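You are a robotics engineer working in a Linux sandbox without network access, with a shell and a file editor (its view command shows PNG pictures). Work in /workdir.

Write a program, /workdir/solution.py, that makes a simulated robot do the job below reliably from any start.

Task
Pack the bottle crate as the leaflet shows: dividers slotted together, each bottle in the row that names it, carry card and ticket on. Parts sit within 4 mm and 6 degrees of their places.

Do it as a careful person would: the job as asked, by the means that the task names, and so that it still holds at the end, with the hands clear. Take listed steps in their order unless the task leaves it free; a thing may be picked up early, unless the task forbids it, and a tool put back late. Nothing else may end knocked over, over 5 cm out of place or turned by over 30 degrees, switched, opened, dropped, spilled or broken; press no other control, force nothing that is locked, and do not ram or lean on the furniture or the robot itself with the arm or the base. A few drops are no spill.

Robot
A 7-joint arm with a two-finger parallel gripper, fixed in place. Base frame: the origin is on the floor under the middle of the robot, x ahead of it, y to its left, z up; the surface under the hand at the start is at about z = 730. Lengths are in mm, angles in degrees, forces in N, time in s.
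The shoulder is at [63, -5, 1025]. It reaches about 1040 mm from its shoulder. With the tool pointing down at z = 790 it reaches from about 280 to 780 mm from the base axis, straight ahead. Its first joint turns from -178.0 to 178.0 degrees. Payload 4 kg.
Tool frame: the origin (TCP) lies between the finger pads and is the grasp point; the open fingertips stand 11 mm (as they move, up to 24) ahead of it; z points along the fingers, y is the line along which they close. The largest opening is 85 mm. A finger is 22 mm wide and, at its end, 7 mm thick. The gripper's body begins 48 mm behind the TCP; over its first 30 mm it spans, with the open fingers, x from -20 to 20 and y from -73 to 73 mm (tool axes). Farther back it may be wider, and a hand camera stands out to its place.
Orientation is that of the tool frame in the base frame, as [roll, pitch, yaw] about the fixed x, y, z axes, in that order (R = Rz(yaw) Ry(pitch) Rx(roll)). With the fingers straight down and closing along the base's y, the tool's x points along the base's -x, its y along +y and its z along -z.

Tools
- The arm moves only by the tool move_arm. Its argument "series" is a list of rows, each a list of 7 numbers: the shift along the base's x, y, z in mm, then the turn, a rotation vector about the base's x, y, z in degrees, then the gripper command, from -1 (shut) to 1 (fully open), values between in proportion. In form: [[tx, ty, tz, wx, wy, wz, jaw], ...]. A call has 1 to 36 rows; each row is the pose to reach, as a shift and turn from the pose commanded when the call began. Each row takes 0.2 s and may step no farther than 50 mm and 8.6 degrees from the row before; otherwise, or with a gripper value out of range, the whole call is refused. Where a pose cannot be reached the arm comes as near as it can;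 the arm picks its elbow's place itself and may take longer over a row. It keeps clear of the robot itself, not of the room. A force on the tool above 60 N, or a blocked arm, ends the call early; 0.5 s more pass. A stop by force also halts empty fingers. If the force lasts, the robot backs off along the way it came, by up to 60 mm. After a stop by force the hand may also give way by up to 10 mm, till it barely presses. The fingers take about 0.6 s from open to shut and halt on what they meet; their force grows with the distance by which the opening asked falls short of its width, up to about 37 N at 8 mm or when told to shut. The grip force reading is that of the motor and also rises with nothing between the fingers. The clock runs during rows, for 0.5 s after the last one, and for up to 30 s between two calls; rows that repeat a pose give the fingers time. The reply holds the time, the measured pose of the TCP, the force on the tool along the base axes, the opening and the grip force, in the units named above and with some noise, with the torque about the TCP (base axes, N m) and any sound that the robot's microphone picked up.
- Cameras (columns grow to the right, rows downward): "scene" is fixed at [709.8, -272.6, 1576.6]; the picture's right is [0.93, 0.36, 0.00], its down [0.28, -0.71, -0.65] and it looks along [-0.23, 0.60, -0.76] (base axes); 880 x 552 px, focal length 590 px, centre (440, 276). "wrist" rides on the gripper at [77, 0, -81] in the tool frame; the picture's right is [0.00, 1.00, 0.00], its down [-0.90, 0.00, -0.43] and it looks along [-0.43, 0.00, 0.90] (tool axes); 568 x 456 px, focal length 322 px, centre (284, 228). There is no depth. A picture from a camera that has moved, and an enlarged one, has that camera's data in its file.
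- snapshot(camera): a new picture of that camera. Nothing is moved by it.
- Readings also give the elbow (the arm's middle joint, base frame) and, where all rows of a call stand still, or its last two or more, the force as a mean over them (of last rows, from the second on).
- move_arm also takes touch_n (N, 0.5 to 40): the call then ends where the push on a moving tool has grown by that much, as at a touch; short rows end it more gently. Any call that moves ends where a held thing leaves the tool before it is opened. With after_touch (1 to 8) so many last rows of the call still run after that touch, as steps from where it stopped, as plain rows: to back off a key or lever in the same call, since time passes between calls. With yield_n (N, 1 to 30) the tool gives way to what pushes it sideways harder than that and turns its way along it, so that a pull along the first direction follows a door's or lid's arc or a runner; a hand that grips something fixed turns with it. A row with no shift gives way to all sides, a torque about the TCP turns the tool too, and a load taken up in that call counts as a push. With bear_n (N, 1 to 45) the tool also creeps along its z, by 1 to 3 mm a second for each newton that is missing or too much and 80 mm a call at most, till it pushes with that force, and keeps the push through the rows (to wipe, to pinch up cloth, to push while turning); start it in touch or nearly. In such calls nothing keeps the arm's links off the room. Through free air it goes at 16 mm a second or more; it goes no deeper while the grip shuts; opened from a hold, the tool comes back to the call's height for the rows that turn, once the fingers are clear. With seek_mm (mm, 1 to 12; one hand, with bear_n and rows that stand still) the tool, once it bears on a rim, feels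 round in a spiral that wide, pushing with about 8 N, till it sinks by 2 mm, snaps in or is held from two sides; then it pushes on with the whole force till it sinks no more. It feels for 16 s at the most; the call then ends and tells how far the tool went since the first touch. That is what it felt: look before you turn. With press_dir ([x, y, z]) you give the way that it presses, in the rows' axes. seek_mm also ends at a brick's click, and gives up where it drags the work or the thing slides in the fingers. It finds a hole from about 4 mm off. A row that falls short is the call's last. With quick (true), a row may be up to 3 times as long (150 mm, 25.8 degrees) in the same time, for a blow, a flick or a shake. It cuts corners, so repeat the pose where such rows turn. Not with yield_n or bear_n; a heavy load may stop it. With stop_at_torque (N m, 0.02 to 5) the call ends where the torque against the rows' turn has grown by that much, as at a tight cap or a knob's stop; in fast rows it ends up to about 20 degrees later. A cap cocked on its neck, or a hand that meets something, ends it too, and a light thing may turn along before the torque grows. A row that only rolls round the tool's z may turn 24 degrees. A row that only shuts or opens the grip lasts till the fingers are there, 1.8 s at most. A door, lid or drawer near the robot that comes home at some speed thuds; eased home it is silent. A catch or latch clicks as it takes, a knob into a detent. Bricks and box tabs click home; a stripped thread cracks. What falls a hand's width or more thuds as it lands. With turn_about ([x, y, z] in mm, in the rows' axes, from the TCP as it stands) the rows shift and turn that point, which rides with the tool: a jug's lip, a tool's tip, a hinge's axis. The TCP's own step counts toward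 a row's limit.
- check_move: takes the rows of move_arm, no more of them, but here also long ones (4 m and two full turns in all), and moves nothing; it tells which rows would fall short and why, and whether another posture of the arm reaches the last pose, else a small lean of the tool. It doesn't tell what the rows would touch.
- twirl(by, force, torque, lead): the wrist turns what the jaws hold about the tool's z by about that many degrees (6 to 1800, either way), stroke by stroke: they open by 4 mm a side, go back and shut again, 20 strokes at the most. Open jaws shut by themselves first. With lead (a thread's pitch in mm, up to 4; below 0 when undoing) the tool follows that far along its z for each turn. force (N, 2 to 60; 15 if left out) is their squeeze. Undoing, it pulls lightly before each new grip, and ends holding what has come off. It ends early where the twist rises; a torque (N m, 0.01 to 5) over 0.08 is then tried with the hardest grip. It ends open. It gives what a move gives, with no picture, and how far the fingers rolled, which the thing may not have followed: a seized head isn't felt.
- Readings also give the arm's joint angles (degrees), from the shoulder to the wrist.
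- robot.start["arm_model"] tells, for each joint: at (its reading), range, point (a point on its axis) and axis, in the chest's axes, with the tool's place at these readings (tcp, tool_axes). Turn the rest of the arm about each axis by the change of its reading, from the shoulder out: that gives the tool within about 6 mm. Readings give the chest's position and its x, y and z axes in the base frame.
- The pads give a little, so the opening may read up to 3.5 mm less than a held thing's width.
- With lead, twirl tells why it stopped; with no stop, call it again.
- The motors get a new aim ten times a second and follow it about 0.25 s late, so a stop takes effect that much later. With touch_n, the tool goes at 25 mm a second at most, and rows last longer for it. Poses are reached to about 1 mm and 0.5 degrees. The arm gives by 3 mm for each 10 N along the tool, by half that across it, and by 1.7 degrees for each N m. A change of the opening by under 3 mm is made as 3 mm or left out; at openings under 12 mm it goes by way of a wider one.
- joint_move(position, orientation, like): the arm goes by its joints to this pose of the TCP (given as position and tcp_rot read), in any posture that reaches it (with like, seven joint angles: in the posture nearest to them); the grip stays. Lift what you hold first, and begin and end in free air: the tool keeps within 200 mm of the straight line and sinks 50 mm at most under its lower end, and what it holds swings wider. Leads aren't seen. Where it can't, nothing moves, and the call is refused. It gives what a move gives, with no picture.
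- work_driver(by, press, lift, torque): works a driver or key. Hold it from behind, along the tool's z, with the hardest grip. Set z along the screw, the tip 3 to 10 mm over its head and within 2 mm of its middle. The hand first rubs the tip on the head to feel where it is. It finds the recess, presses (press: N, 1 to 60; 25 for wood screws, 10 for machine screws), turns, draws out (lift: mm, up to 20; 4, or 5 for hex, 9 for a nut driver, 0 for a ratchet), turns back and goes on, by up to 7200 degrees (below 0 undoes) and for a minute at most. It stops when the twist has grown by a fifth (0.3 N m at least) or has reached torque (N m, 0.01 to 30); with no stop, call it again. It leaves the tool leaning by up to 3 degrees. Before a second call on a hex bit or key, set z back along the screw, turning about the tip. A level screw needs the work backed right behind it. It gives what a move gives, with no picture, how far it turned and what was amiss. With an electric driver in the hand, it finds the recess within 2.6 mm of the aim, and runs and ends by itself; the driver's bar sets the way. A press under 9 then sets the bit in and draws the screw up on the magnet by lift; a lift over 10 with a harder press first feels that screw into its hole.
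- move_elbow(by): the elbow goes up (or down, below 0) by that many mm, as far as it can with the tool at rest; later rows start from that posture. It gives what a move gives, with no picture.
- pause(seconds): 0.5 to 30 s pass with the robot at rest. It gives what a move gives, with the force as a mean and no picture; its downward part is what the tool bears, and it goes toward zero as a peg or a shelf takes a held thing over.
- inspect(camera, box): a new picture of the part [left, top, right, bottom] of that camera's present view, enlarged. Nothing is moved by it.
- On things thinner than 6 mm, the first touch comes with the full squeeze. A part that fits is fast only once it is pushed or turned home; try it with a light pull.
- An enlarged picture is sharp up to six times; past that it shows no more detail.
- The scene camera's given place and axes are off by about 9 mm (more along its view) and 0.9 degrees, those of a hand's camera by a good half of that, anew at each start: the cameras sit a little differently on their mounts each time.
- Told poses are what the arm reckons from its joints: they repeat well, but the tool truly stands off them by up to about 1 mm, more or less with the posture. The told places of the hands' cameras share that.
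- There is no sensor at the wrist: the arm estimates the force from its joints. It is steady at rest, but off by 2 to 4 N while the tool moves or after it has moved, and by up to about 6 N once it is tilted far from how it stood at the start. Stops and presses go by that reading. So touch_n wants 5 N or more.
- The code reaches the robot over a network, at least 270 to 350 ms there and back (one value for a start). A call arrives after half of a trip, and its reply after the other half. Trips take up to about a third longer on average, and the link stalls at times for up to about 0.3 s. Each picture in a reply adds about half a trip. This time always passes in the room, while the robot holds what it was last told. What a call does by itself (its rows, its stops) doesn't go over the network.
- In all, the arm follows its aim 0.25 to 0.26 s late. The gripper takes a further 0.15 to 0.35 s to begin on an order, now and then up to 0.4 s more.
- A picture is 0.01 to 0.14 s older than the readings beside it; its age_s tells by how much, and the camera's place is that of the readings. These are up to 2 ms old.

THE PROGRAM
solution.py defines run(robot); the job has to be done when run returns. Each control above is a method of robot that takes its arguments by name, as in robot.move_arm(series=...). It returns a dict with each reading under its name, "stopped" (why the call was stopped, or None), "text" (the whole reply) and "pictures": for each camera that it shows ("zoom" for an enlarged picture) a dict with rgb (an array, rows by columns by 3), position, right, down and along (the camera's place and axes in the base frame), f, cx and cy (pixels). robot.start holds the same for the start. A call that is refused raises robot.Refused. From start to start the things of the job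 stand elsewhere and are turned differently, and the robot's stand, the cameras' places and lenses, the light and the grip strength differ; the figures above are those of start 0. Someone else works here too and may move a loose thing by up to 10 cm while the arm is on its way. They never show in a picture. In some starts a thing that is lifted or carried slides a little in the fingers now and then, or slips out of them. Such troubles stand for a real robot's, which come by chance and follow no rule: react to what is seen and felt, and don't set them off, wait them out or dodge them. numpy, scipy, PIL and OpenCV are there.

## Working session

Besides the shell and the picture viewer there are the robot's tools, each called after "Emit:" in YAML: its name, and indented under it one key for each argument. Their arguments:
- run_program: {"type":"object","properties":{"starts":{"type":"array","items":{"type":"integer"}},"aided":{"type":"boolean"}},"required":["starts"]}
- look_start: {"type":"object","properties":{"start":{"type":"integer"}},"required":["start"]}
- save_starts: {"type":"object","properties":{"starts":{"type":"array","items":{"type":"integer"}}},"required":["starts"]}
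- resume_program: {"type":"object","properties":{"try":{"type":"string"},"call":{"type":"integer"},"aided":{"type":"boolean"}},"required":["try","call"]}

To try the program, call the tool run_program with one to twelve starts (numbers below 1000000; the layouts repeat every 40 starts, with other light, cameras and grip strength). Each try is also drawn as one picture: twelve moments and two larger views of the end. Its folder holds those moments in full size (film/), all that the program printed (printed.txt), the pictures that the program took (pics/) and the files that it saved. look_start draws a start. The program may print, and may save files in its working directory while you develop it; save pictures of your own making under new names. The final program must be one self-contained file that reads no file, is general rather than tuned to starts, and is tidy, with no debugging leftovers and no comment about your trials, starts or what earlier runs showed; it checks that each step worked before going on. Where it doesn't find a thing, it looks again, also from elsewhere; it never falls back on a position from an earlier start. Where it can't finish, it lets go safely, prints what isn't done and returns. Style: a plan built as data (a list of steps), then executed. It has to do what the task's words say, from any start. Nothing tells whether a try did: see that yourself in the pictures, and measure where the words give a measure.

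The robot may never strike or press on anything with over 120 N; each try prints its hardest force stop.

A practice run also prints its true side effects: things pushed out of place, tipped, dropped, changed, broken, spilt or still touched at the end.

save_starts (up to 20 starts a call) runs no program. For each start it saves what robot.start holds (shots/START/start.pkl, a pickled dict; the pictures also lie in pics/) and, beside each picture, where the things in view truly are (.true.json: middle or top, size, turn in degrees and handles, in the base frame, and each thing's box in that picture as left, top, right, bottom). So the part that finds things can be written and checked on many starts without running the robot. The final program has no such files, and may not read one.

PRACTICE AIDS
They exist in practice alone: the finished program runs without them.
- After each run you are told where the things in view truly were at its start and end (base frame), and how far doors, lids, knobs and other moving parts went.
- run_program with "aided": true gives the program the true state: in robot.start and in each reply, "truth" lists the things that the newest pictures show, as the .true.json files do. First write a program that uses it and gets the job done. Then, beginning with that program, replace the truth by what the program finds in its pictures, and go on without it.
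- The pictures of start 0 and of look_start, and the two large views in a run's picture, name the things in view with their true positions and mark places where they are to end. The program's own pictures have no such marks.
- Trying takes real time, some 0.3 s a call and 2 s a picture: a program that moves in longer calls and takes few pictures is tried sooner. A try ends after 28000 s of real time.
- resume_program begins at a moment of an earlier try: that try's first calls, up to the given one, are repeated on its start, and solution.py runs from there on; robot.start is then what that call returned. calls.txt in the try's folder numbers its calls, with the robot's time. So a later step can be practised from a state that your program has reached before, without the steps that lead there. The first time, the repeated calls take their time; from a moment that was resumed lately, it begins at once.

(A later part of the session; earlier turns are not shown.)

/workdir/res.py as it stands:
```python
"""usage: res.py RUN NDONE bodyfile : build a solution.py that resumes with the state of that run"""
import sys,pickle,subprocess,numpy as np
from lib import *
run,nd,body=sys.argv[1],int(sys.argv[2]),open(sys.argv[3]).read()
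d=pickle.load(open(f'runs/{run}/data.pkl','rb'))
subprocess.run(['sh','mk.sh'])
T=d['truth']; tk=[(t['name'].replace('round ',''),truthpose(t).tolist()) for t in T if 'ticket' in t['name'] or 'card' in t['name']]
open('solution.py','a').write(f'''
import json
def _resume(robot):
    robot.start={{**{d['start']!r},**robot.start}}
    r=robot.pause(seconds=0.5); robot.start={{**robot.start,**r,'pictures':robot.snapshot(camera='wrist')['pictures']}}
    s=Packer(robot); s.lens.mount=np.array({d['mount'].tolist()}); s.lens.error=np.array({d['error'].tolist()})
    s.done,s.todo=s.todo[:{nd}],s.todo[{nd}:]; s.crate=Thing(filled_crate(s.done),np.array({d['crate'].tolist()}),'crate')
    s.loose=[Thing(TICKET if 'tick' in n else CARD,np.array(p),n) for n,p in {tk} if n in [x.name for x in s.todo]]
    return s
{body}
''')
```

View /workdir/tmp/a.png

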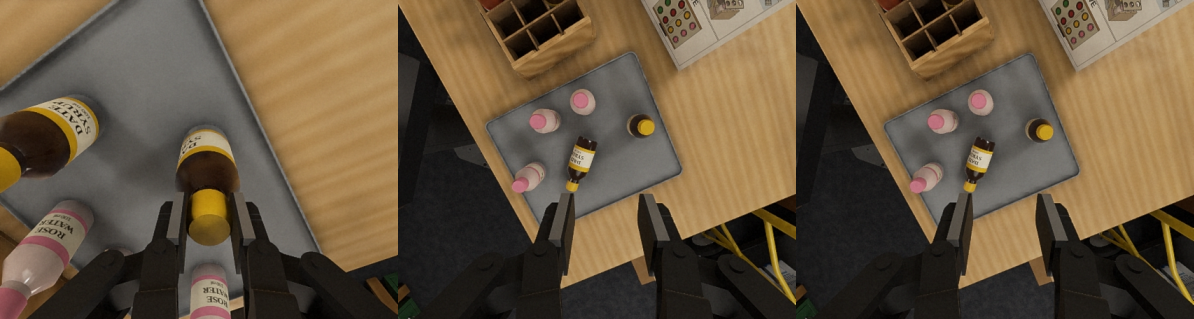

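```bash
cd /workdir && wc -l src/*.py dev.py lib.py res.py && cat src/a_geometry.py src/b_arm.py src/c_shapes.py
```

```text
   94 src/a_geometry.py
  139 src/b_arm.py
  166 src/c_shapes.py
  272 src/d_vision.py
  138 src/e_finding.py
  477 src/f_job.py
   68 dev.py
   31 lib.py
   18 res.py
 1403 total
"""Pack a bottle crate: dividers, bottles, carry card and ticket, in the leaflet's order.

Lengths are in mm, angles in degrees, forces in N. Poses are 4 x 4 matrices in the base frame.
"""
import itertools
from collections import Counter, namedtuple

import cv2
import numpy as np
from scipy.ndimage import map_coordinates, maximum_filter
from scipy.optimize import least_squares, linear_sum_assignment
from scipy.spatial.transform import Rotation


class Trouble(Exception):
    """A step did not go as planned."""


# ---------------------------------------------------------------- poses

def shift(x=0.0, y=0.0, z=0.0):
    pose = np.eye(4)
    pose[:3, 3] = x, y, z
    return pose


def turn(x=0.0, y=0.0, z=0.0):
    """The pose that turns by a rotation vector."""
    pose = np.eye(4)
    pose[:3, :3] = Rotation.from_rotvec([x, y, z], degrees=True).as_matrix()
    return pose


def twist(six):
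    return shift(*six[:3]) @ turn(*six[3:6])


def rotvec(pose):
    return Rotation.from_matrix(pose[:3, :3]).as_rotvec(degrees=True)


def apply(pose, points):
    return np.asarray(points, float) @ pose[:3, :3].T + pose[:3, 3]


def inv(pose):
    return np.linalg.inv(pose)


def norm(vector, **how):
    return np.linalg.norm(vector, **how)


def wrap(angle, period=360.0):
    return (angle + period / 2) % period - period / 2


def heading(vector):
    return np.degrees(np.arctan2(vector[1], vector[0]))


def yaw_of(pose):
    return heading(pose[:3, 0])


def tilt_of(pose):
    return np.degrees(np.arccos(np.clip(pose[2, 2], -1, 1)))


def standing(x, y, z, yaw=0.0):
    return shift(x, y, z) @ turn(z=yaw)


def hand(place, yaw, lean=0.0):
    """A tool pose with the fingers down, its x at the yaw, the fingers leaning toward that x."""
    return shift(*place) @ turn(z=yaw) @ turn(x=180) @ turn(y=lean)


def at_height(pose, z):
    return shift(z=z - pose[2, 3]) @ pose


def straight(start, goal, step):
    """Poses along the straight way from the start to the goal, at most so many mm and 6 degrees apart."""
    place, move, spin = start[:3, 3], goal[:3, 3] - start[:3, 3], rotvec(goal @ inv(start))
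    count = max(1, int(np.ceil(max(norm(move) / step, norm(spin) / 6))))
    return [shift(*(place + move * k)) @ turn(*(spin * k)) @ shift(*-place) @ start for k in np.arange(1, count + 1) / count]


def gap(a, b):
    """The level distance between two poses."""
    return norm(a[:2, 3] - b[:2, 3])


# ---------------------------------------------------------------- the arm

class Arm:
    """Moves the tool between poses and keeps the newest readings."""

    WRIST = 309.5                # from the TCP back to the wrist's centre
    REACH = (257.0, 708.0)       # comfortable distances of the wrist from the shoulder
    ROLL_LIMIT = 150.0           # of the last joint, as reckoned for an upright elbow

    def __init__(self, robot):
        self.robot = robot
        start = robot.start
        self.shoulder = np.add(start["chest position"], start["arm_model"]["point"][1])
        self.shoulder[:2] = np.add(start["chest position"], start["arm_model"]["point"][0])[:2]
        self.read(start)
        self.aim = self.pose.copy()
        self.jaw = 1.0 if self.width > 80 else self.jaw_for(self.width)

    def read(self, reply):
        self.pose = shift(*reply["position"])
        self.pose[:3, :3] = Rotation.from_euler("xyz", reply["tcp_rot"], degrees=True).as_matrix()
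        self.width = reply["width"]
        self.force = np.array(reply["wrist_force"])
        self.joints = np.array(reply["joint angles"])
        self.stopped = reply["stopped"]

    @staticmethod
    def jaw_for(width):
        return float(np.clip(width / 42.5 - 1, -1, 1))

    def polar(self, pose):
        offset = pose[:2, 3] - self.shoulder[:2]
        return norm(offset), heading(offset)

    def around(self, radius, azimuth, z):
        angle = np.radians(azimuth)
        return np.array([self.shoulder[0] + radius * np.cos(angle), self.shoulder[1] + radius * np.sin(angle), z])

    def roll(self, pose):
        """About what the last joint reads at this pose."""
        wrist = pose @ shift(z=-self.WRIST)
        return wrap(heading(pose[:3, 1]) + 90 - self.polar(wrist)[1])

    def strain(self, *poses):
        """How far the worst of these tool poses lies outside the arm's comfortable range; 0 inside it."""
        worst = 0.0
        for pose in poses:
            stretch = norm(apply(pose, [0, 0, -self.WRIST]) - self.shoulder)
            worst = max(worst, self.REACH[0] - stretch, stretch - self.REACH[1],
                        abs(self.roll(pose)) - self.ROLL_LIMIT)
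        return worst

    def too_low(self, pose):
        """How much higher the tool has to be for its wrist to keep clear of the shoulder."""
        x, y, z = apply(pose, [0, 0, -self.WRIST]) - self.shoulder
        room = self.REACH[0] ** 2 - x ** 2 - y ** 2
        return max(0.0, np.sqrt(room) - z) if room > 0 else 0.0

    def follow(self, poses, touch=None):
        """Run through the poses, one row each. Returns whether it got to the end without a stop."""
        options = {} if touch is None else {"touch_n": float(touch)}
        poses = poses + [poses[-1]]
        for first in range(0, len(poses), 24):
            chunk = poses[first:first + 24]
            back = inv(self.aim)
            rows = [[*map(float, pose[:3, 3] - self.aim[:3, 3]), *map(float, rotvec(pose @ back)), self.jaw]
                    for pose in chunk]
            self.read(self.robot.move_arm(series=rows, **options))
            self.aim = chunk[-1]
            miss = inv(self.aim) @ self.pose
            if self.stopped or norm(miss[:3, 3]) > 6 or norm(rotvec(miss)) > 3:
                self.aim = self.pose.copy()
                return False
        return True

    def settle(self):
        """In free air: trust the readings a little on where the arm is aiming, so that no drift builds up."""
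        miss = inv(self.aim) @ self.pose
        self.aim = self.aim @ twist(0.4 * np.r_[miss[:3, 3], rotvec(miss)])

    def line(self, goal, step=25.0):
        """Go straight to a pose."""
        if not self.follow(straight(self.aim, goal, step)):
            raise Trouble(self.stopped or "the arm fell short of a pose")

    def feel(self, goal, touch, step=10.0):
        """Go straight toward a pose until the push has grown by so much. Returns how far short it ends."""
        start, way = self.aim, goal[:3, 3] - self.aim[:3, 3]
        whole = self.follow(straight(self.aim, goal, step), touch)
        short = (goal[:3, 3] - self.pose[:3, 3]) @ way / norm(way)
        if not whole and norm(rotvec(inv(start) @ self.pose)) < 3:
            self.aim = shift(*(-short * way / norm(way))) @ goal
        return short

    def swing(self, goal, step=40.0):
        """Go to a pose, round the shoulder and rolling as the last joint allows. Returns whether it got there."""
        start = self.aim
        (r0, a0), (r1, a1) = self.polar(start), self.polar(goal)
        wrists = [self.polar(pose @ shift(z=-self.WRIST))[1] for pose in (start, goal)]
        roll = self.joints[6] + wrap(self.roll(start) - self.joints[6])
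        spin = self.roll(goal) - roll + wrap(wrists[1] - wrists[0])
        rest = rotvec(turn(z=-spin) @ goal @ inv(start))
        length = norm([r1 - r0, np.radians(a1 - a0) * max(r0, r1), goal[2, 3] - start[2, 3]])
        count = max(1, int(np.ceil(max(length / step, (abs(spin) + norm(rest)) / 7))))
        poses = []
        for k in np.arange(1, count + 1) / count:
            chord = self.polar(start + (goal - start) * k)[0]
            pose = turn(z=spin * k) @ turn(*(rest * k)) @ start
            pose[:3, 3] = self.around(max(chord, min(r0 + (r1 - r0) * k, 450)), a0 + (a1 - a0) * k,
                                      start[2, 3] + (goal[2, 3] - start[2, 3]) * k)
            poses.append(pose)
        lift = shift(z=max(map(self.too_low, poses)))
        if lift[2, 3] > 3:
            poses = straight(start, lift @ start, step) + [lift @ pose for pose in poses] + straight(lift @ goal, goal, step)
        arrived = self.follow(poses)
        if self.stopped:
            raise Trouble(self.stopped)
        self.settle()
        return arrived

    def refold(self):
        """High up and near the shoulder, bring the arm back into a posture with its elbow up."""
        azimuth = np.clip(self.polar(self.aim)[1], -30, 45)
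        place = self.around(420, azimuth, 1150)
        self.swing(shift(*(place - self.aim[:3, 3])) @ self.aim)
        angles = Rotation.from_matrix(hand(place, azimuth)[:3, :3]).as_euler("xyz", degrees=True)
        try:
            self.read(self.robot.joint_move(position=place.tolist(), orientation=angles.tolist(),
                                            like=[float(azimuth), 15, 0, 70, 0, 95, 0]))
        except self.robot.Refused as refusal:
            raise Trouble("the arm is stuck in an awkward posture") from refusal
        self.aim = self.pose.copy()

    def grip(self, width):
        """Set the opening and wait for the fingers."""
        self.jaw = self.jaw_for(width)
        self.follow([self.aim] * 3)


# ---------------------------------------------------------------- the things
# Each thing's frame stands in the middle of its foot. Its y crosses the part that is gripped.

TABLE, TRAY = 730.0, 734.0       # heights in the base frame
FLOOR, RIM = 6.0, 100.0          # of the crate, over its foot: inner floor and top of the end walls
POCKET = (0.0, -85.9, 25.0)      # middle of the ticket pocket's mouth; the crate's front is its -y side
ROWS, CELLS = (-75.0, -25.0, 25.0, 75.0), (50.0, 0.0, -50.0)
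TINTS = {"olive oil": (102.0, 0.55), "vinegar": (6.0, 0.76),      # hue and saturation of cap and row label,
         "date syrup": (48.0, 0.75), "rose water": (-10.0, 0.33)}  # in the leaflet's order

Thing = namedtuple("Thing", "shape pose name")


def strokes(lines, spacing=6.0):
    """Points along straight lines, each with its direction: rows of x, y, z, dx, dy, dz."""
    rows = []
    for a, b in np.array(lines, float):
        count = max(1, int(round(norm(b - a) / spacing)))
        rows += [np.r_[a + (b - a) * (k + 0.5) / count, (b - a) / norm(b - a)] for k in range(count)]
    return np.array(rows)


def ring(radius, z, count, x=0.0, y=0.0):
    angle = np.arange(count) * 2 * np.pi / count
    c, s = np.cos(angle), np.sin(angle)
    return np.column_stack([x + radius * c, y + radius * s, np.full(count, z), -s, c, 0 * c])


def carried(pose, edges):
    return np.hstack([apply(pose, edges[:, :3]), edges[:, 3:] @ pose[:3, :3].T])


def box(xs, ys, zs):
    return np.sort(np.array([xs, ys, zs], float), axis=1).T


def blocked(points, eye, boxes, margin=0.0):
    """Which points are hidden from the eye by one of the boxes, grown by the margin."""
    ray = eye - points
    ray[np.abs(ray) < 1e-9] = 1e-9
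    hidden = np.zeros(len(points), bool)
    for low, high in boxes:
        a, b = (low - margin - points) / ray, (high + margin - points) / ray
        enter, leave = np.minimum(a, b).max(1), np.maximum(a, b).min(1)
        hidden |= (enter < leave) & (leave > 0) & (enter < 1)
    return hidden


class Shape:
    """Edges to look for, boxes that hide what lies behind them, and the level edges that mark it from afar."""

    def __init__(self, name, height, edges, boxes, outline):
        self.name, self.height, self.edges, self.boxes, self.outline = name, height, edges, boxes, outline
        self.extent = np.abs(outline[:, :2]).max(0)

    def seen_from(self, eye):
        return self.edges[~blocked(self.edges[:, :3], eye, self.boxes, -0.25)]


class Bottle(Shape):
    """A round thing, whose edges depend on where it is seen from."""

    BODY, CAP = 21.9, 12.4       # radii

    def __init__(self):
        boxes = [box((-21, 21), (-21, 21), (0, 76)), box((-12, 12), (-12, 12), (76, 116))]
        outline = np.vstack([ring(self.CAP, 114.6, 24), ring(self.CAP, 97.5, 12), ring(self.BODY, 65.6, 12)])
        super().__init__("bottle", 117.0, None, boxes, outline)
        self.bands = np.vstack([ring(self.BODY, z, 28) for z in (24.4, 56.7, 65.6)])
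        self.foot, self.top = ring(self.CAP, 97.5, 36), ring(self.CAP - 0.2, 114.6, 36)

    def seen_from(self, eye):
        def facing(edges):
            return ((eye[:2] - edges[:, :2]) * edges[:, :2]).sum(1) / norm(edges[:, :2], axis=1)

        parts = [self.bands[facing(self.bands) > 6], self.foot[facing(self.foot) > 0], self.top[facing(self.top) < 0]]
        for radius, low, high in ((self.BODY, 22, 64), (self.CAP, 99, 114)):
            if norm(eye[:2]) > 1.5 * radius:
                for side in (-1, 1):
                    angle = np.radians(heading(eye)) + side * np.arccos(radius / norm(eye[:2]))
                    x, y = radius * np.cos(angle), radius * np.sin(angle)
                    parts.append(strokes([[(x, y, low), (x, y, high)]], 5.0))
        return np.vstack(parts)


def crate_shape():
    top, rest, boxes = [], [], [box((-34, 34), (-90.3, -81.5), (0, 25))]
    for s in (-1, 1):
        top += [[(-98, s * y, 57.5), (98, s * y, 57.5)] for y in (73.5, 81.5)]
        top += [[(s * 108.5, -73.5, RIM), (s * 108.5, 73.5, RIM)]]
        top += [[(s * 98.5, a, RIM), (s * 98.5, b, RIM)] for a, b in ((-73.5, -30), (-20, 20), (30, 73.5))]
        rest += [[(s * 98.5, -73.5, FLOOR), (s * 98.5, 73.5, FLOOR)], [(-98, s * 73.5, FLOOR), (98, s * 73.5, FLOOR)]]
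        boxes += [box((s * 98.5, s * 108.5), (-73.5, 73.5), (0, RIM)), box((-108.5, 108.5), (s * 73.5, s * 81.5), (0, 57.5))]
        for t in (-1, 1):
            rest += [[(s * 98.5, t * 73.5, FLOOR), (s * 98.5, t * 73.5, RIM)]]
            rest += [[(s * 98.5, t * 73.5, RIM), (s * 108.5, t * 73.5, RIM)]]
            rest += [[(s * 98.5, t * y, FLOOR), (s * 98.5, t * y, 94)] for y in (23.2, 26.8)]
    return Shape("crate", RIM, strokes(top + rest), boxes, strokes(top + rest[0:2] + rest[10:12], 9.0))


def plate_shape(name, length, thickness, height, bevel=0.0, slots=(), from_top=False):
    """An upright plate, with slots to half its height from its top or from its foot."""
    x, y = length / 2, thickness / 2
    stops = [-x] + [slot + side * 5 for slot in (slots if from_top else ()) for side in (-1, 1)] + [x]
    top, ends, corners, rest = [], [], [], []
    for a, b in zip(stops[::2], stops[1::2]):
        top += [[(a, s * y, height), (b, s * y, height)] for s in (-1, 1)]
    for s in (-1, 1):
        ends += [[(s * x, -0.6 * y, height), (s * x, 0.6 * y, height)]]
        corners += [[(s * x, -0.6 * y, bevel), (s * x, 0.6 * y, bevel)]]
        for t in (-1, 1):
            rest += [[(s * x, t * y, 6), (s * x, t * y, height)]]
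            low, high = (height / 2 + 2, height - 5) if from_top else (5, height / 2 - 2)
            rest += [[(slot + s * 1.8, t * y, low), (slot + s * 1.8, t * y, high)] for slot in slots]
    edges = np.vstack([strokes(top + rest), strokes(ends + corners, 0.25)])
    outline = np.vstack([strokes(top, 8.0), strokes(ends, 0.6)])
    return Shape(name, height, edges, [box((-x, x), (-y, y), (0, height))], outline)


def card_shape():
    holes = [ring(15.7, 3.0, 14, x, y) for x in CELLS for y in ROWS]
    rim = [[(s * 73.5, -108.5, 3), (s * 73.5, 108.5, 3)] for s in (-1, 1)]
    rim += [[(-73.5, s * 108.5, 3), (73.5, s * 108.5, 3)] for s in (-1, 1)]
    flat = np.vstack(holes + [strokes(rim, 12.0)])
    handle = strokes([[(-45, s * 3, 62), (45, s * 3, 62)] for s in (-1, 1)])
    boxes = [box((-73.5, 73.5), (-108.5, 108.5), (0, 3)), box((-60, 60), (-3, 3), (3, 32)), box((-52, 52), (-3, 3), (32, 62))]
    return Shape("carry card", 62.0, np.vstack([flat, handle]), boxes, flat[::2])


CRATE, CARD, BOTTLE = crate_shape(), card_shape(), Bottle()
LONG = plate_shape("long divider", 205, 3, 66, 4.5, (-50, 0, 50), from_top=True)
SHORT = plate_shape("short divider", 145, 3, 66, 4.5, (-25, 25))
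TICKET = plate_shape("ticket", 60, 2, 44, 4.5)
DIVIDERS, PLATES = (LONG, SHORT), (LONG, SHORT, TICKET)


def filled_crate(contents):
    """The crate with its front's labels and pocket, and with these things (posed in its frame) in it."""
    front = [[(row + s * 23, -81.5, 41), (row + s * 23, -81.5, 52)] for row in ROWS for s in (-1, 1)]
    front += [[(s * 34, -90.3, 25), (s * 34, -81.5, 25)] for s in (-1, 1)]
    rest = [[(s * 108.3, -81.5, 4), (s * 108.3, -81.5, 54)] for s in (-1, 1)] + [[(-34, -90.3, 25), (34, -90.3, 25)]]
    edges, boxes, outline = [CRATE.edges, strokes(front, 2.5), strokes(rest)], list(CRATE.boxes), [CRATE.outline]
    for shape, pose, _ in contents:
        boxes += [np.sort(apply(pose, corners), axis=0) for corners in shape.boxes]
        if shape in DIVIDERS:
            edges.append(carried(pose, shape.outline[shape.outline[:, 3] != 0]))
        elif shape is BOTTLE:
            outline.append(carried(pose, BOTTLE.top[::3]))
    return Shape("crate", RIM, np.vstack(edges), boxes, np.vstack(outline))


CAMERA_BOX = box((40, 105), (-45, 45), (-125, -62))      # in the tool's frame


def gripper_boxes(width):
    """Boxes in the tool frame that cover the fingers and their links at this opening."""
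    inner, tip = max(width, 0) / 2, 25 - 13 * (width / 85) ** 2
    boxes = [box((-24, 24), (-75, 75), (-110, -44))]
    if width < 12:
        boxes.append(box((-12, 12), (-inner - 1, inner + 1), (-50, tip)))
    for s in (-1, 1):
        boxes += [box((-12, 12), (s * inner, s * (inner + 14)), (tip - 40, tip)),
                  box((-20, 20), (s * (inner + 1), s * (inner + 46)), (-50, tip - 33))]
    return boxes
```

```bash
cd /workdir && cat src/d_vision.py src/e_finding.py
```

```text
# ---------------------------------------------------------------- seeing

# Of count visible edge points, the share support was found, and the share ends at the thing's weaker end.
Fit = namedtuple("Fit", "pose support ends count")
ON_TABLE = (0, 1, 5)      # the parts of a twist that a standing thing is free in


class Lens:
    """Where the hand camera is told to sit on the tool, and how far it truly sits off that."""

    def __init__(self, mount):
        self.mount, self.error = mount, np.eye(4)


def camera_pose(picture):
    pose = shift(*picture["position"])
    u, _, v = np.linalg.svd(np.column_stack([picture["right"], picture["down"], picture["along"]]))
    pose[:3, :3] = u @ v
    return pose


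class View:
    """A picture from the hand camera."""

    def __init__(self, picture, lens, width):
        self.lens, self.told = lens, camera_pose(picture)
        self.tool = self.told @ inv(lens.mount)
        self.fingers = gripper_boxes(width)
        self.f, self.centre = picture["f"], np.array([picture["cx"], picture["cy"]]) - 0.5
        self.rgb = np.ascontiguousarray(picture["rgb"])
        self.size = np.array(self.rgb.shape[1::-1])
        self.tones = cv2.GaussianBlur(np.log(self.rgb.astype(np.float32) + 40), (0, 0), 0.7)

    @property
    def pose(self):
        return self.told @ self.lens.error

    @property
    def eye(self):
        return self.pose[:3, 3]

    def project(self, points):
        local = apply(inv(self.pose), points)
        return local[..., :2] / np.maximum(local[..., 2:], 1.0) * self.f + self.centre

    def shows(self, points, others=()):
        """Which points are in the picture and not behind the fingers or other things."""
        pixels = self.project(points)
        seen = ((pixels > 4) & (pixels < self.size - 5)).all(1)
        for boxes, pose in [(self.fingers, self.tool)] + [(shape.boxes, pose) for shape, pose, _ in others]:
            back = inv(pose)
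            seen[seen] = ~blocked(apply(back, points[seen]), apply(back, self.eye), boxes, -0.25)
        return seen

    def sample(self, image, pixels):
        pixels = np.asarray(pixels, np.float32)
        return cv2.remap(image, pixels[..., 0], pixels[..., 1], cv2.INTER_LINEAR, borderMode=cv2.BORDER_REPLICATE)

    def colours(self, points, others=()):
        """The colours of those points that the picture shows."""
        points = points[self.shows(points, others)]
        return self.sample(self.rgb, self.project(points)[None])[0] if len(points) else np.zeros((0, 3), np.uint8)


class Edges:
    """The steps in colour that one picture shows across a shape's edges, near where these are expected."""

    STEP = 0.5      # pixels between samples

    def __init__(self, view, shape, pose, others, reach):
        self.view = view
        edges = shape.seen_from(apply(inv(pose), view.eye))
        points, along = apply(pose, edges[:, :3]), edges[:, 3:] @ pose[:3, :3].T
        pixels = view.project(points)
        tangent = view.project(points + along) - pixels
        depth = np.maximum(apply(inv(view.pose), points)[:, 2], 1.0)
        keep = view.shows(points, others) & (norm(tangent, axis=1) > 0.12 * view.f / depth)
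        self.local, self.points, self.pixels = edges[keep, :3], points[keep], pixels[keep]
        self.scale = view.f / depth[keep]
        tangent = tangent[keep] / norm(tangent[keep], axis=1, keepdims=True)
        self.normal = tangent[:, ::-1] * [1, -1]
        self.count = int(keep.sum())
        if not self.count:
            return
        half = int(min(reach * self.scale.max() + 3, 70) / self.STEP)
        self.offsets = np.arange(-half, half + 1) * self.STEP
        across = self.pixels[:, None] + self.normal[:, None] * self.offsets[None, :, None]
        strips = [view.sample(view.tones, across + k * tangent[:, None]) for k in (-1.5, 0, 1.5)]
        slope = norm(np.gradient(sum(strips) / 3, self.STEP, axis=1), axis=2)
        crooked = norm(strips[2] - strips[0], axis=2) / 3
        peak = np.zeros(slope.shape, bool)
        peak[:, 1:-1] = (slope[:, 1:-1] > slope[:, :-2]) & (slope[:, 1:-1] >= slope[:, 2:])
        clear = np.maximum(slope - 0.7 * crooked - 0.006, 0)
        strength = peak * clear / (clear + 0.025) * np.sqrt(slope / (maximum_filter(slope, (1, 13)) + 1e-6))
        best = np.argsort(-strength, axis=1)[:, :8]
        rows = np.arange(self.count)[:, None]
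        a, b, c = (slope[rows, np.clip(best + k, 0, 2 * half)] for k in (-1, 0, 1))
        self.found = self.offsets[best] + self.STEP * np.clip(0.5 * (a - c) / np.minimum(a - 2 * b + c, -1e-9), -1, 1)
        self.strength = strength[rows, best]

    def slopes(self, frame):
        """Pixels that each point moves across its edge, for each part of a twist of the shape in that frame."""
        camera = self.view.pose
        local = apply(inv(camera), self.points)
        push = np.column_stack([self.normal, -(self.normal * local[:, :2]).sum(1) / local[:, 2]]) * self.scale[:, None]
        push = push @ camera[:3, :3].T @ frame[:3, :3]
        return np.hstack([push, np.radians(np.cross(apply(inv(frame), self.points), push))])

    def nearest(self, moved, blur):
        """For points moved by so many pixels: the offset of the likeliest step, and how well it fits."""
        merit = self.strength * np.exp(-0.5 * ((self.found - moved[:, None]) / blur[:, None]) ** 2)
        rows, best = np.arange(self.count), merit.argmax(1)
        return self.found[rows, best], merit[rows, best]

    def blur(self, mm):
        return np.hypot(0.7, mm * self.scale)

    def merit(self, moves, mm):
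        """The summed fit for many sets of moves (one set a row)."""
        spread = (self.found[:, None] - self.offsets[None, :, None]) / self.blur(mm)[:, None, None]
        table = (self.strength[:, None] * np.exp(-0.5 * spread ** 2)).max(2).astype(np.float32)
        index = np.clip(np.rint((moves - self.offsets[0]) / self.STEP).astype(np.int32), 0, len(self.offsets) - 1)
        return table[np.arange(self.count), index].sum(1)


def gather(views, shape, pose, others, reach):
    return [edges for edges in (Edges(view, shape, pose, others, reach) for view in views) if edges.count]


def fit(views, shape, pose, others=(), free=ON_TABLE, span=(5.0, 5.0, 3.0)):
    """The pose near the given one at which the shape's edges lie best on the pictures.

    The first three free parts of a twist are searched over the span; then all are refined.
    """
    free = list(free)
    sizes = np.r_[span, np.ones(len(free) - len(span))]
    arm_length = max(*shape.extent, shape.height)

    def moved(amounts):
        six = np.zeros(6)
        six[free[:len(amounts)]] = amounts
        return pose @ twist(six)

    reaches = [size * (1 if part < 3 else np.radians(arm_length)) for part, size in zip(free[:3], sizes)]
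    sets = gather(views, shape, pose, others, norm(reaches))
    if sum(edges.count for edges in sets) < 12:
        return Fit(pose, 0.0, 0.0, 0)
    pitch = max(0.7, np.prod(reaches) ** (1 / len(reaches)) / 10)
    grid = np.array(list(itertools.product(*[np.linspace(-size, size, 2 * int(np.ceil(reach / pitch)) + 1)
                                             for size, reach in zip(sizes, reaches)])), np.float32)
    merit = sum(edges.merit(grid @ edges.slopes(pose)[:, free[:3]].T.astype(np.float32), 0.6 * pitch)
                for edges in sets)
    pose = moved(grid[np.argmax(merit - 0.3 * ((grid / sizes[:grid.shape[1]]) ** 2).sum(1))])

    for mm in (0.8, 0.4, 0.25):
        sets = gather(views, shape, pose, others, 2.5)
        if sum(edges.count for edges in sets) < 12:
            return Fit(pose, 0.0, 0.0, 0)
        slopes = [edges.slopes(pose)[:, free] for edges in sets]
        amounts, merit = refine(sets, slopes, sizes, mm)
        pose = moved(amounts)
    along = np.concatenate([edges.local[:, 0] for edges in sets]) / shape.extent[0]
    ends = [np.mean(merit[end] > 0.2) for end in (along < -0.55, along > 0.55) if end.sum() > 15]
    return Fit(pose, float(np.mean(merit > 0.2)), min(ends, default=1.0), len(merit))


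def refine(sets, slopes, sizes, mm):
    """Weighted least squares that draws the points onto their likeliest steps."""
    amounts, stacked = np.zeros(len(sizes)), np.vstack(slopes)
    blur = np.concatenate([edges.blur(mm) for edges in sets])
    for _ in range(6):
        pairs = [edges.nearest(slope @ amounts, edges.blur(mm)) for edges, slope in zip(sets, slopes)]
        wanted, merit = (np.concatenate(column) for column in zip(*pairs))
        weighted = stacked.T * merit / blur ** 2
        amounts = np.linalg.solve(weighted @ stacked + np.diag(1 / np.square(sizes)), weighted @ wanted)
    return amounts, merit


def calibrate(lens, views, things):
    """Find the camera's error from things at rest, each seen from several sides. Returns their refined poses."""
    poses = [thing.pose for thing in things]
    sizes = np.array([6.0] * 3 + [0.7] * 3 + [10.0, 10.0, 5.0] * len(things))

    def slopes(edges, index):
        rows = np.zeros((edges.count, len(sizes)))
        rows[:, :6] = -edges.slopes(edges.view.pose)
        rows[:, 6 + 3 * index:9 + 3 * index] = edges.slopes(poses[index])[:, ON_TABLE]
        return rows

    def update(amounts):
        lens.error = lens.error @ twist(amounts[:6])
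        for index, (x, y, yaw) in enumerate(amounts[6:].reshape(-1, 3)):
            poses[index] = poses[index] @ standing(x, y, 0, yaw)

    # Each picture alone tells where a thing seems to be; the error is what makes these agree.
    for _ in range(2):
        rows, wanted, useful = [], [], []
        for (index, thing), view in itertools.product(enumerate(things), views):
            alone = fit([view], thing.shape, poses[index], span=(14.0, 14.0, 2.5))
            alone = fit([view], thing.shape, alone.pose, free=(0, 1, 2, 5), span=(2.0, 2.0, 8.0))
            if alone.support > 0.6 and alone.count > 60:
                useful.append((index, view))
                for edges in gather([view], thing.shape, poses[index], (), 1.0):
                    moved = view.project(apply(alone.pose, edges.local)) - edges.pixels
                    rows.append(slopes(edges, index))
                    wanted.append((moved * edges.normal).sum(1))
        if len(useful) < 3:
            raise Trouble("too few pictures agree on where the crate is")
        rows, wanted = np.vstack(rows), np.concatenate(wanted)
        update(least_squares(lambda x: np.r_[rows @ x - wanted, x / sizes], 0 * sizes, loss="soft_l1").x)
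    for mm in (1.0, 0.5, 0.25, 0.25):
        pairs = [(edges, index) for index, view in useful
                 for edges in gather([view], things[index].shape, poses[index], (), 3.0)]
        update(refine([edges for edges, _ in pairs], [slopes(*pair) for pair in pairs], sizes, mm)[0])
    return poses


class Patch:
    """A square of the table, on which pictures are laid out at a given height."""

    def __init__(self, middle, radius, cell):
        self.cell, self.axis = cell, np.arange(-radius, radius + cell, cell)
        self.middle = np.array(middle[:2], float)
        self.xy = np.stack(np.meshgrid(self.axis, self.axis, indexing="ij"), -1) + self.middle

    def lay(self, view, image, z, others=()):
        points = np.dstack([self.xy, np.full(self.xy.shape[:2], z)])
        coarse = points[::3, ::3]
        seen = view.shows(coarse.reshape(-1, 3), others).reshape(coarse.shape[:2])
        seen = cv2.erode(seen.astype(np.uint8), np.ones((2, 2))).repeat(3, 0).repeat(3, 1)
        return view.sample(image, view.project(points)), seen[:len(points), :len(points)] > 0

    def peaks(self, score, count, apart):
        """The places of the highest scores, as indices."""
        tops = np.argwhere(score == maximum_filter(score, int(apart / self.cell) | 1))
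        return sorted(map(tuple, tops), key=lambda index: -score[index])[:count]


def search(views, shape, z, middle, radius, yaws, count, others=(), cell=2.0, apart=24.0):
    """Likely poses of a shape that stands at height z, by how its outline lies on edges of the right direction."""
    margin = int(norm(shape.outline[:, :2], axis=1).max() / cell) + 2
    patch = Patch(middle, radius + margin * cell, cell)
    size = len(patch.axis) - 2 * margin
    directions = np.radians(np.arange(12) * 15.0)
    maps = {}
    for level in set(shape.outline[:, 2]):
        total, weight = np.zeros((12,) + patch.xy.shape[:2], np.float32), 1.0
        for view in views:
            tones, seen = patch.lay(view, view.tones, z + level, others)
            if not seen.any():
                continue
            gx, gy = np.gradient(tones, axis=(0, 1))
            xx, yy, xy = (cv2.blur((a * b).sum(2), (2, 2)) for a, b in ((gx, gx), (gy, gy), (gx, gy)))
            steep = np.sqrt(xx + yy) + 1e-6
            for k, angle in enumerate(directions):
                aligned = ((yy - xx) * np.cos(2 * angle) - 2 * xy * np.sin(2 * angle)) / steep ** 2
                total[k] += seen * (np.clip(aligned, 0, 1) ** 2 * steep / (steep + 0.04) - 0.2)
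            weight = weight + seen
        maps[level] = (total / weight).astype(np.float32)
    best, best_yaw = np.full((size, size), -np.inf, np.float32), np.zeros((size, size))
    for yaw in yaws:
        turned = turn(z=yaw)
        cells = np.rint(apply(turned, shape.outline[:, :3])[:, :2] / cell).astype(int) + margin
        bins = np.rint((heading(shape.outline[:, 3:5].T) + yaw) / 15).astype(int) % 12
        score = np.zeros((size, size), np.float32)
        for (i, j), k, level in zip(cells, bins, shape.outline[:, 2]):
            score += maps[level][k, i:i + size, j:j + size]
        best_yaw[score > best] = yaw
        best = np.maximum(best, score)
    return [standing(*patch.xy[i + margin, j + margin], z, best_yaw[i, j]) for i, j in patch.peaks(best, count, apart)]


# ---------------------------------------------------------------- finding

def overlap(a, b):
    """Whether two things would stand in each other's way."""
    margin = -8.0 if BOTTLE in (a.shape, b.shape) else 8.0
    points = apply(inv(b.pose) @ a.pose, a.shape.outline[:, :3])[:, :2]
    return bool((np.abs(points) < b.shape.extent + margin).all(1).any())


def fit_standing(views, thing, others, reach=6.0):
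    """The fit of a thing that stands upright near its given pose."""
    if thing.shape is BOTTLE:
        return fit(views, BOTTLE, thing.pose, others, (0, 1), (reach, reach))
    return fit(views, thing.shape, thing.pose, others, span=(reach, reach, 40 * reach / thing.shape.extent.max()))


def best_of(views, shape, guesses, count, others, least):
    """Up to count things of this shape, fitted from the guesses, that are well supported and stand apart."""
    guesses = [Thing(shape, pose, shape.name) for pose in guesses]
    fits = [fit_standing(views, guess, others) for guess in guesses if not any(overlap(guess, other) for other in others)]
    most = max([found.count for found in fits] + [1])
    chosen = []
    for found in sorted(fits, key=lambda found: -found.support * min(1, 1.6 * found.count / most)):
        thing = Thing(shape, found.pose, shape.name)
        if found.support >= least and found.ends >= 0.6 * least and not any(overlap(thing, other) for other in [*others, *chosen]):
            chosen.append(thing)
    return chosen[:count]


def tint_of(colours):
    """The hue and saturation of the more colourful half of some samples, which leaves out glare and lettering."""
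    hsv = cv2.cvtColor(np.float32(colours)[None] / 255, cv2.COLOR_RGB2HSV)[0]
    chroma = hsv[:, 1] * hsv[:, 2]
    hsv = hsv[chroma >= np.median(chroma)]
    return np.median(wrap(hsv[:, 0])), np.median(hsv[:, 1])


def tint_gap(tint, kind):
    return norm(np.subtract(tint, TINTS[kind]) / (12.0, 0.15))


def match_tints(tints, kinds):
    """Pairs of a tint's index and a kind, shared out so that they fit best; poor matches are left out."""
    gaps = np.array([[tint_gap(tint, kind) for kind in kinds] for tint in tints]).reshape(len(tints), len(kinds))
    return [(i, kinds[k]) for i, k in zip(*linear_sum_assignment(gaps ** 2)) if gaps[i, k] < 3.2]


def cap_tint(views, pose, others=()):
    points = apply(pose, np.vstack([ring(radius, 115.0, 12)[:, :3] for radius in (4, 8)]))
    colours = np.vstack([view.colours(points, others) for view in views])
    return tint_of(colours) if len(colours) > 6 else (180.0, 0.0)


def kind_of_bottle(views, pose, others=()):
    tint = cap_tint(views, pose, others)
    kind = min(TINTS, key=lambda kind: tint_gap(tint, kind))
    return kind if tint_gap(tint, kind) < 3.2 else None


def label_points(crate, row):
    return apply(crate, [(row + x, -81.5, z) for x in np.linspace(-21, 21, 22) for z in np.linspace(42, 51.5, 6)])


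def blueness(view):
    """A picture of how much bluer each pixel is than what is around it, from 0 to 1."""
    blue = view.tones[..., 2] - view.tones[..., 0]
    around = cv2.medianBlur(np.uint8(np.clip(blue * 100 + 128, 0, 255)), 61) / 100 - 1.28
    return np.float32(np.clip((blue - np.maximum(around, -0.12)) * 4 - 0.1, 0, 1))


def blue_share(views, blues, ticket, heights, others=()):
    """How blue the pictures are where the ticket's face would be at these heights."""
    face = apply(ticket, [(x, 0, z) for x in range(-27, 28, 6) for z in heights])
    samples = [view.sample(blue, view.project(face)[None])[0][view.shows(face, others)] for view, blue in zip(views, blues)]
    return np.concatenate([[0]] + samples).mean()


def best_rival(views, divider, others):
    """Dividers look alike from slot to slot: the best support for the other length, or for a place one slot along."""
    twin = SHORT if divider.shape is LONG else LONG
    rivals = [Thing(shape, divider.pose @ shift(side * x), "")
              for shape, x in ((divider.shape, 50), (twin, 30)) for side in (-1, 1)]
    return max(fit_standing(views, rival, others).support for rival in rivals)


def find_crate_roughly(views):
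    """The crate, from single pictures of a camera whose error is not known yet."""
    fits = [fit([view], CRATE, pose, span=(6.0, 6.0, 3.0)) for view in views
            for pose in search([view], CRATE, TABLE, apply(view.pose, [0, -60, 480]), 260, range(0, 180, 3), 3, cell=3.0)]
    best = max(fits, key=lambda found: found.support * min(1, found.count / 350))
    return best.pose if best.support > 0.5 else None


def find_again(views, thing):
    """The pose of the crate or the carry card, which may have been moved a little; None if it isn't seen."""
    yaws = yaw_of(thing.pose) + np.arange(-60, 61, 2)
    guesses = search(views, thing.shape, thing.pose[2, 3], thing.pose[:3, 3], 150, yaws, 12)
    found = best_of(views, thing.shape, [thing.pose] + guesses, 1, [], 0.75 if thing.shape is CARD else 0.52)
    return found[0].pose if found else None


def find_card(views, middle, others):
    guesses = search(views, CARD, TRAY, middle, 650, range(0, 180, 3), 8, others, cell=3.0)
    return best_of(views, CARD, guesses, 1, others, 0.72)


def find_dividers(views, middle, counts, others):
    found = []
    for shape in DIVIDERS:
        if counts[shape.name]:
            guesses = search(views, shape, TRAY, middle, 400, np.arange(0, 180, 1.5), 60, others + found)
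            found += best_of(views, shape, guesses, counts[shape.name], others + found, 0.62)
    return found


def find_ticket(views, middle, others):
    """The ticket is the blue thing that has its edges."""
    patch, blues = Patch(middle, 650, 3.0), [blueness(view) for view in views]
    total, weight = 0.0, 1.0
    for view, image in zip(views, blues):
        blue, seen = patch.lay(view, image, TRAY + 30, others)
        total, weight = total + blue * seen, weight + seen
    spots = patch.peaks(cv2.GaussianBlur(np.float32(total / weight), (0, 0), 3), 8, 60)
    guesses = [pose for spot in spots
               for pose in search(views, TICKET, TRAY, patch.xy[spot], 24, range(0, 180, 4), 6, others, apart=10)]
    poses = [fit_standing(views, Thing(TICKET, pose, ""), others).pose for pose in guesses]
    shares = [blue_share(views, blues, pose, (10, 16, 34, 40), others) for pose in poses]
    least = max(0.5, 0.75 * max(shares))
    return best_of(views, TICKET, [pose for pose, share in zip(poses, shares) if share > least], 1, others, 0.5)


def find_bottles(views, middle, kinds, others):
    guesses = search(views, BOTTLE, TRAY, middle, 650, [0], 36, others)
    bottles = best_of(views, BOTTLE, guesses, 18, others, 0.62)
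    tints = [cap_tint(views, bottle.pose, [other for other in bottles if other is not bottle]) for bottle in bottles]
    return [bottles[index]._replace(name=kind) for index, kind in match_tints(tints, kinds)]
```

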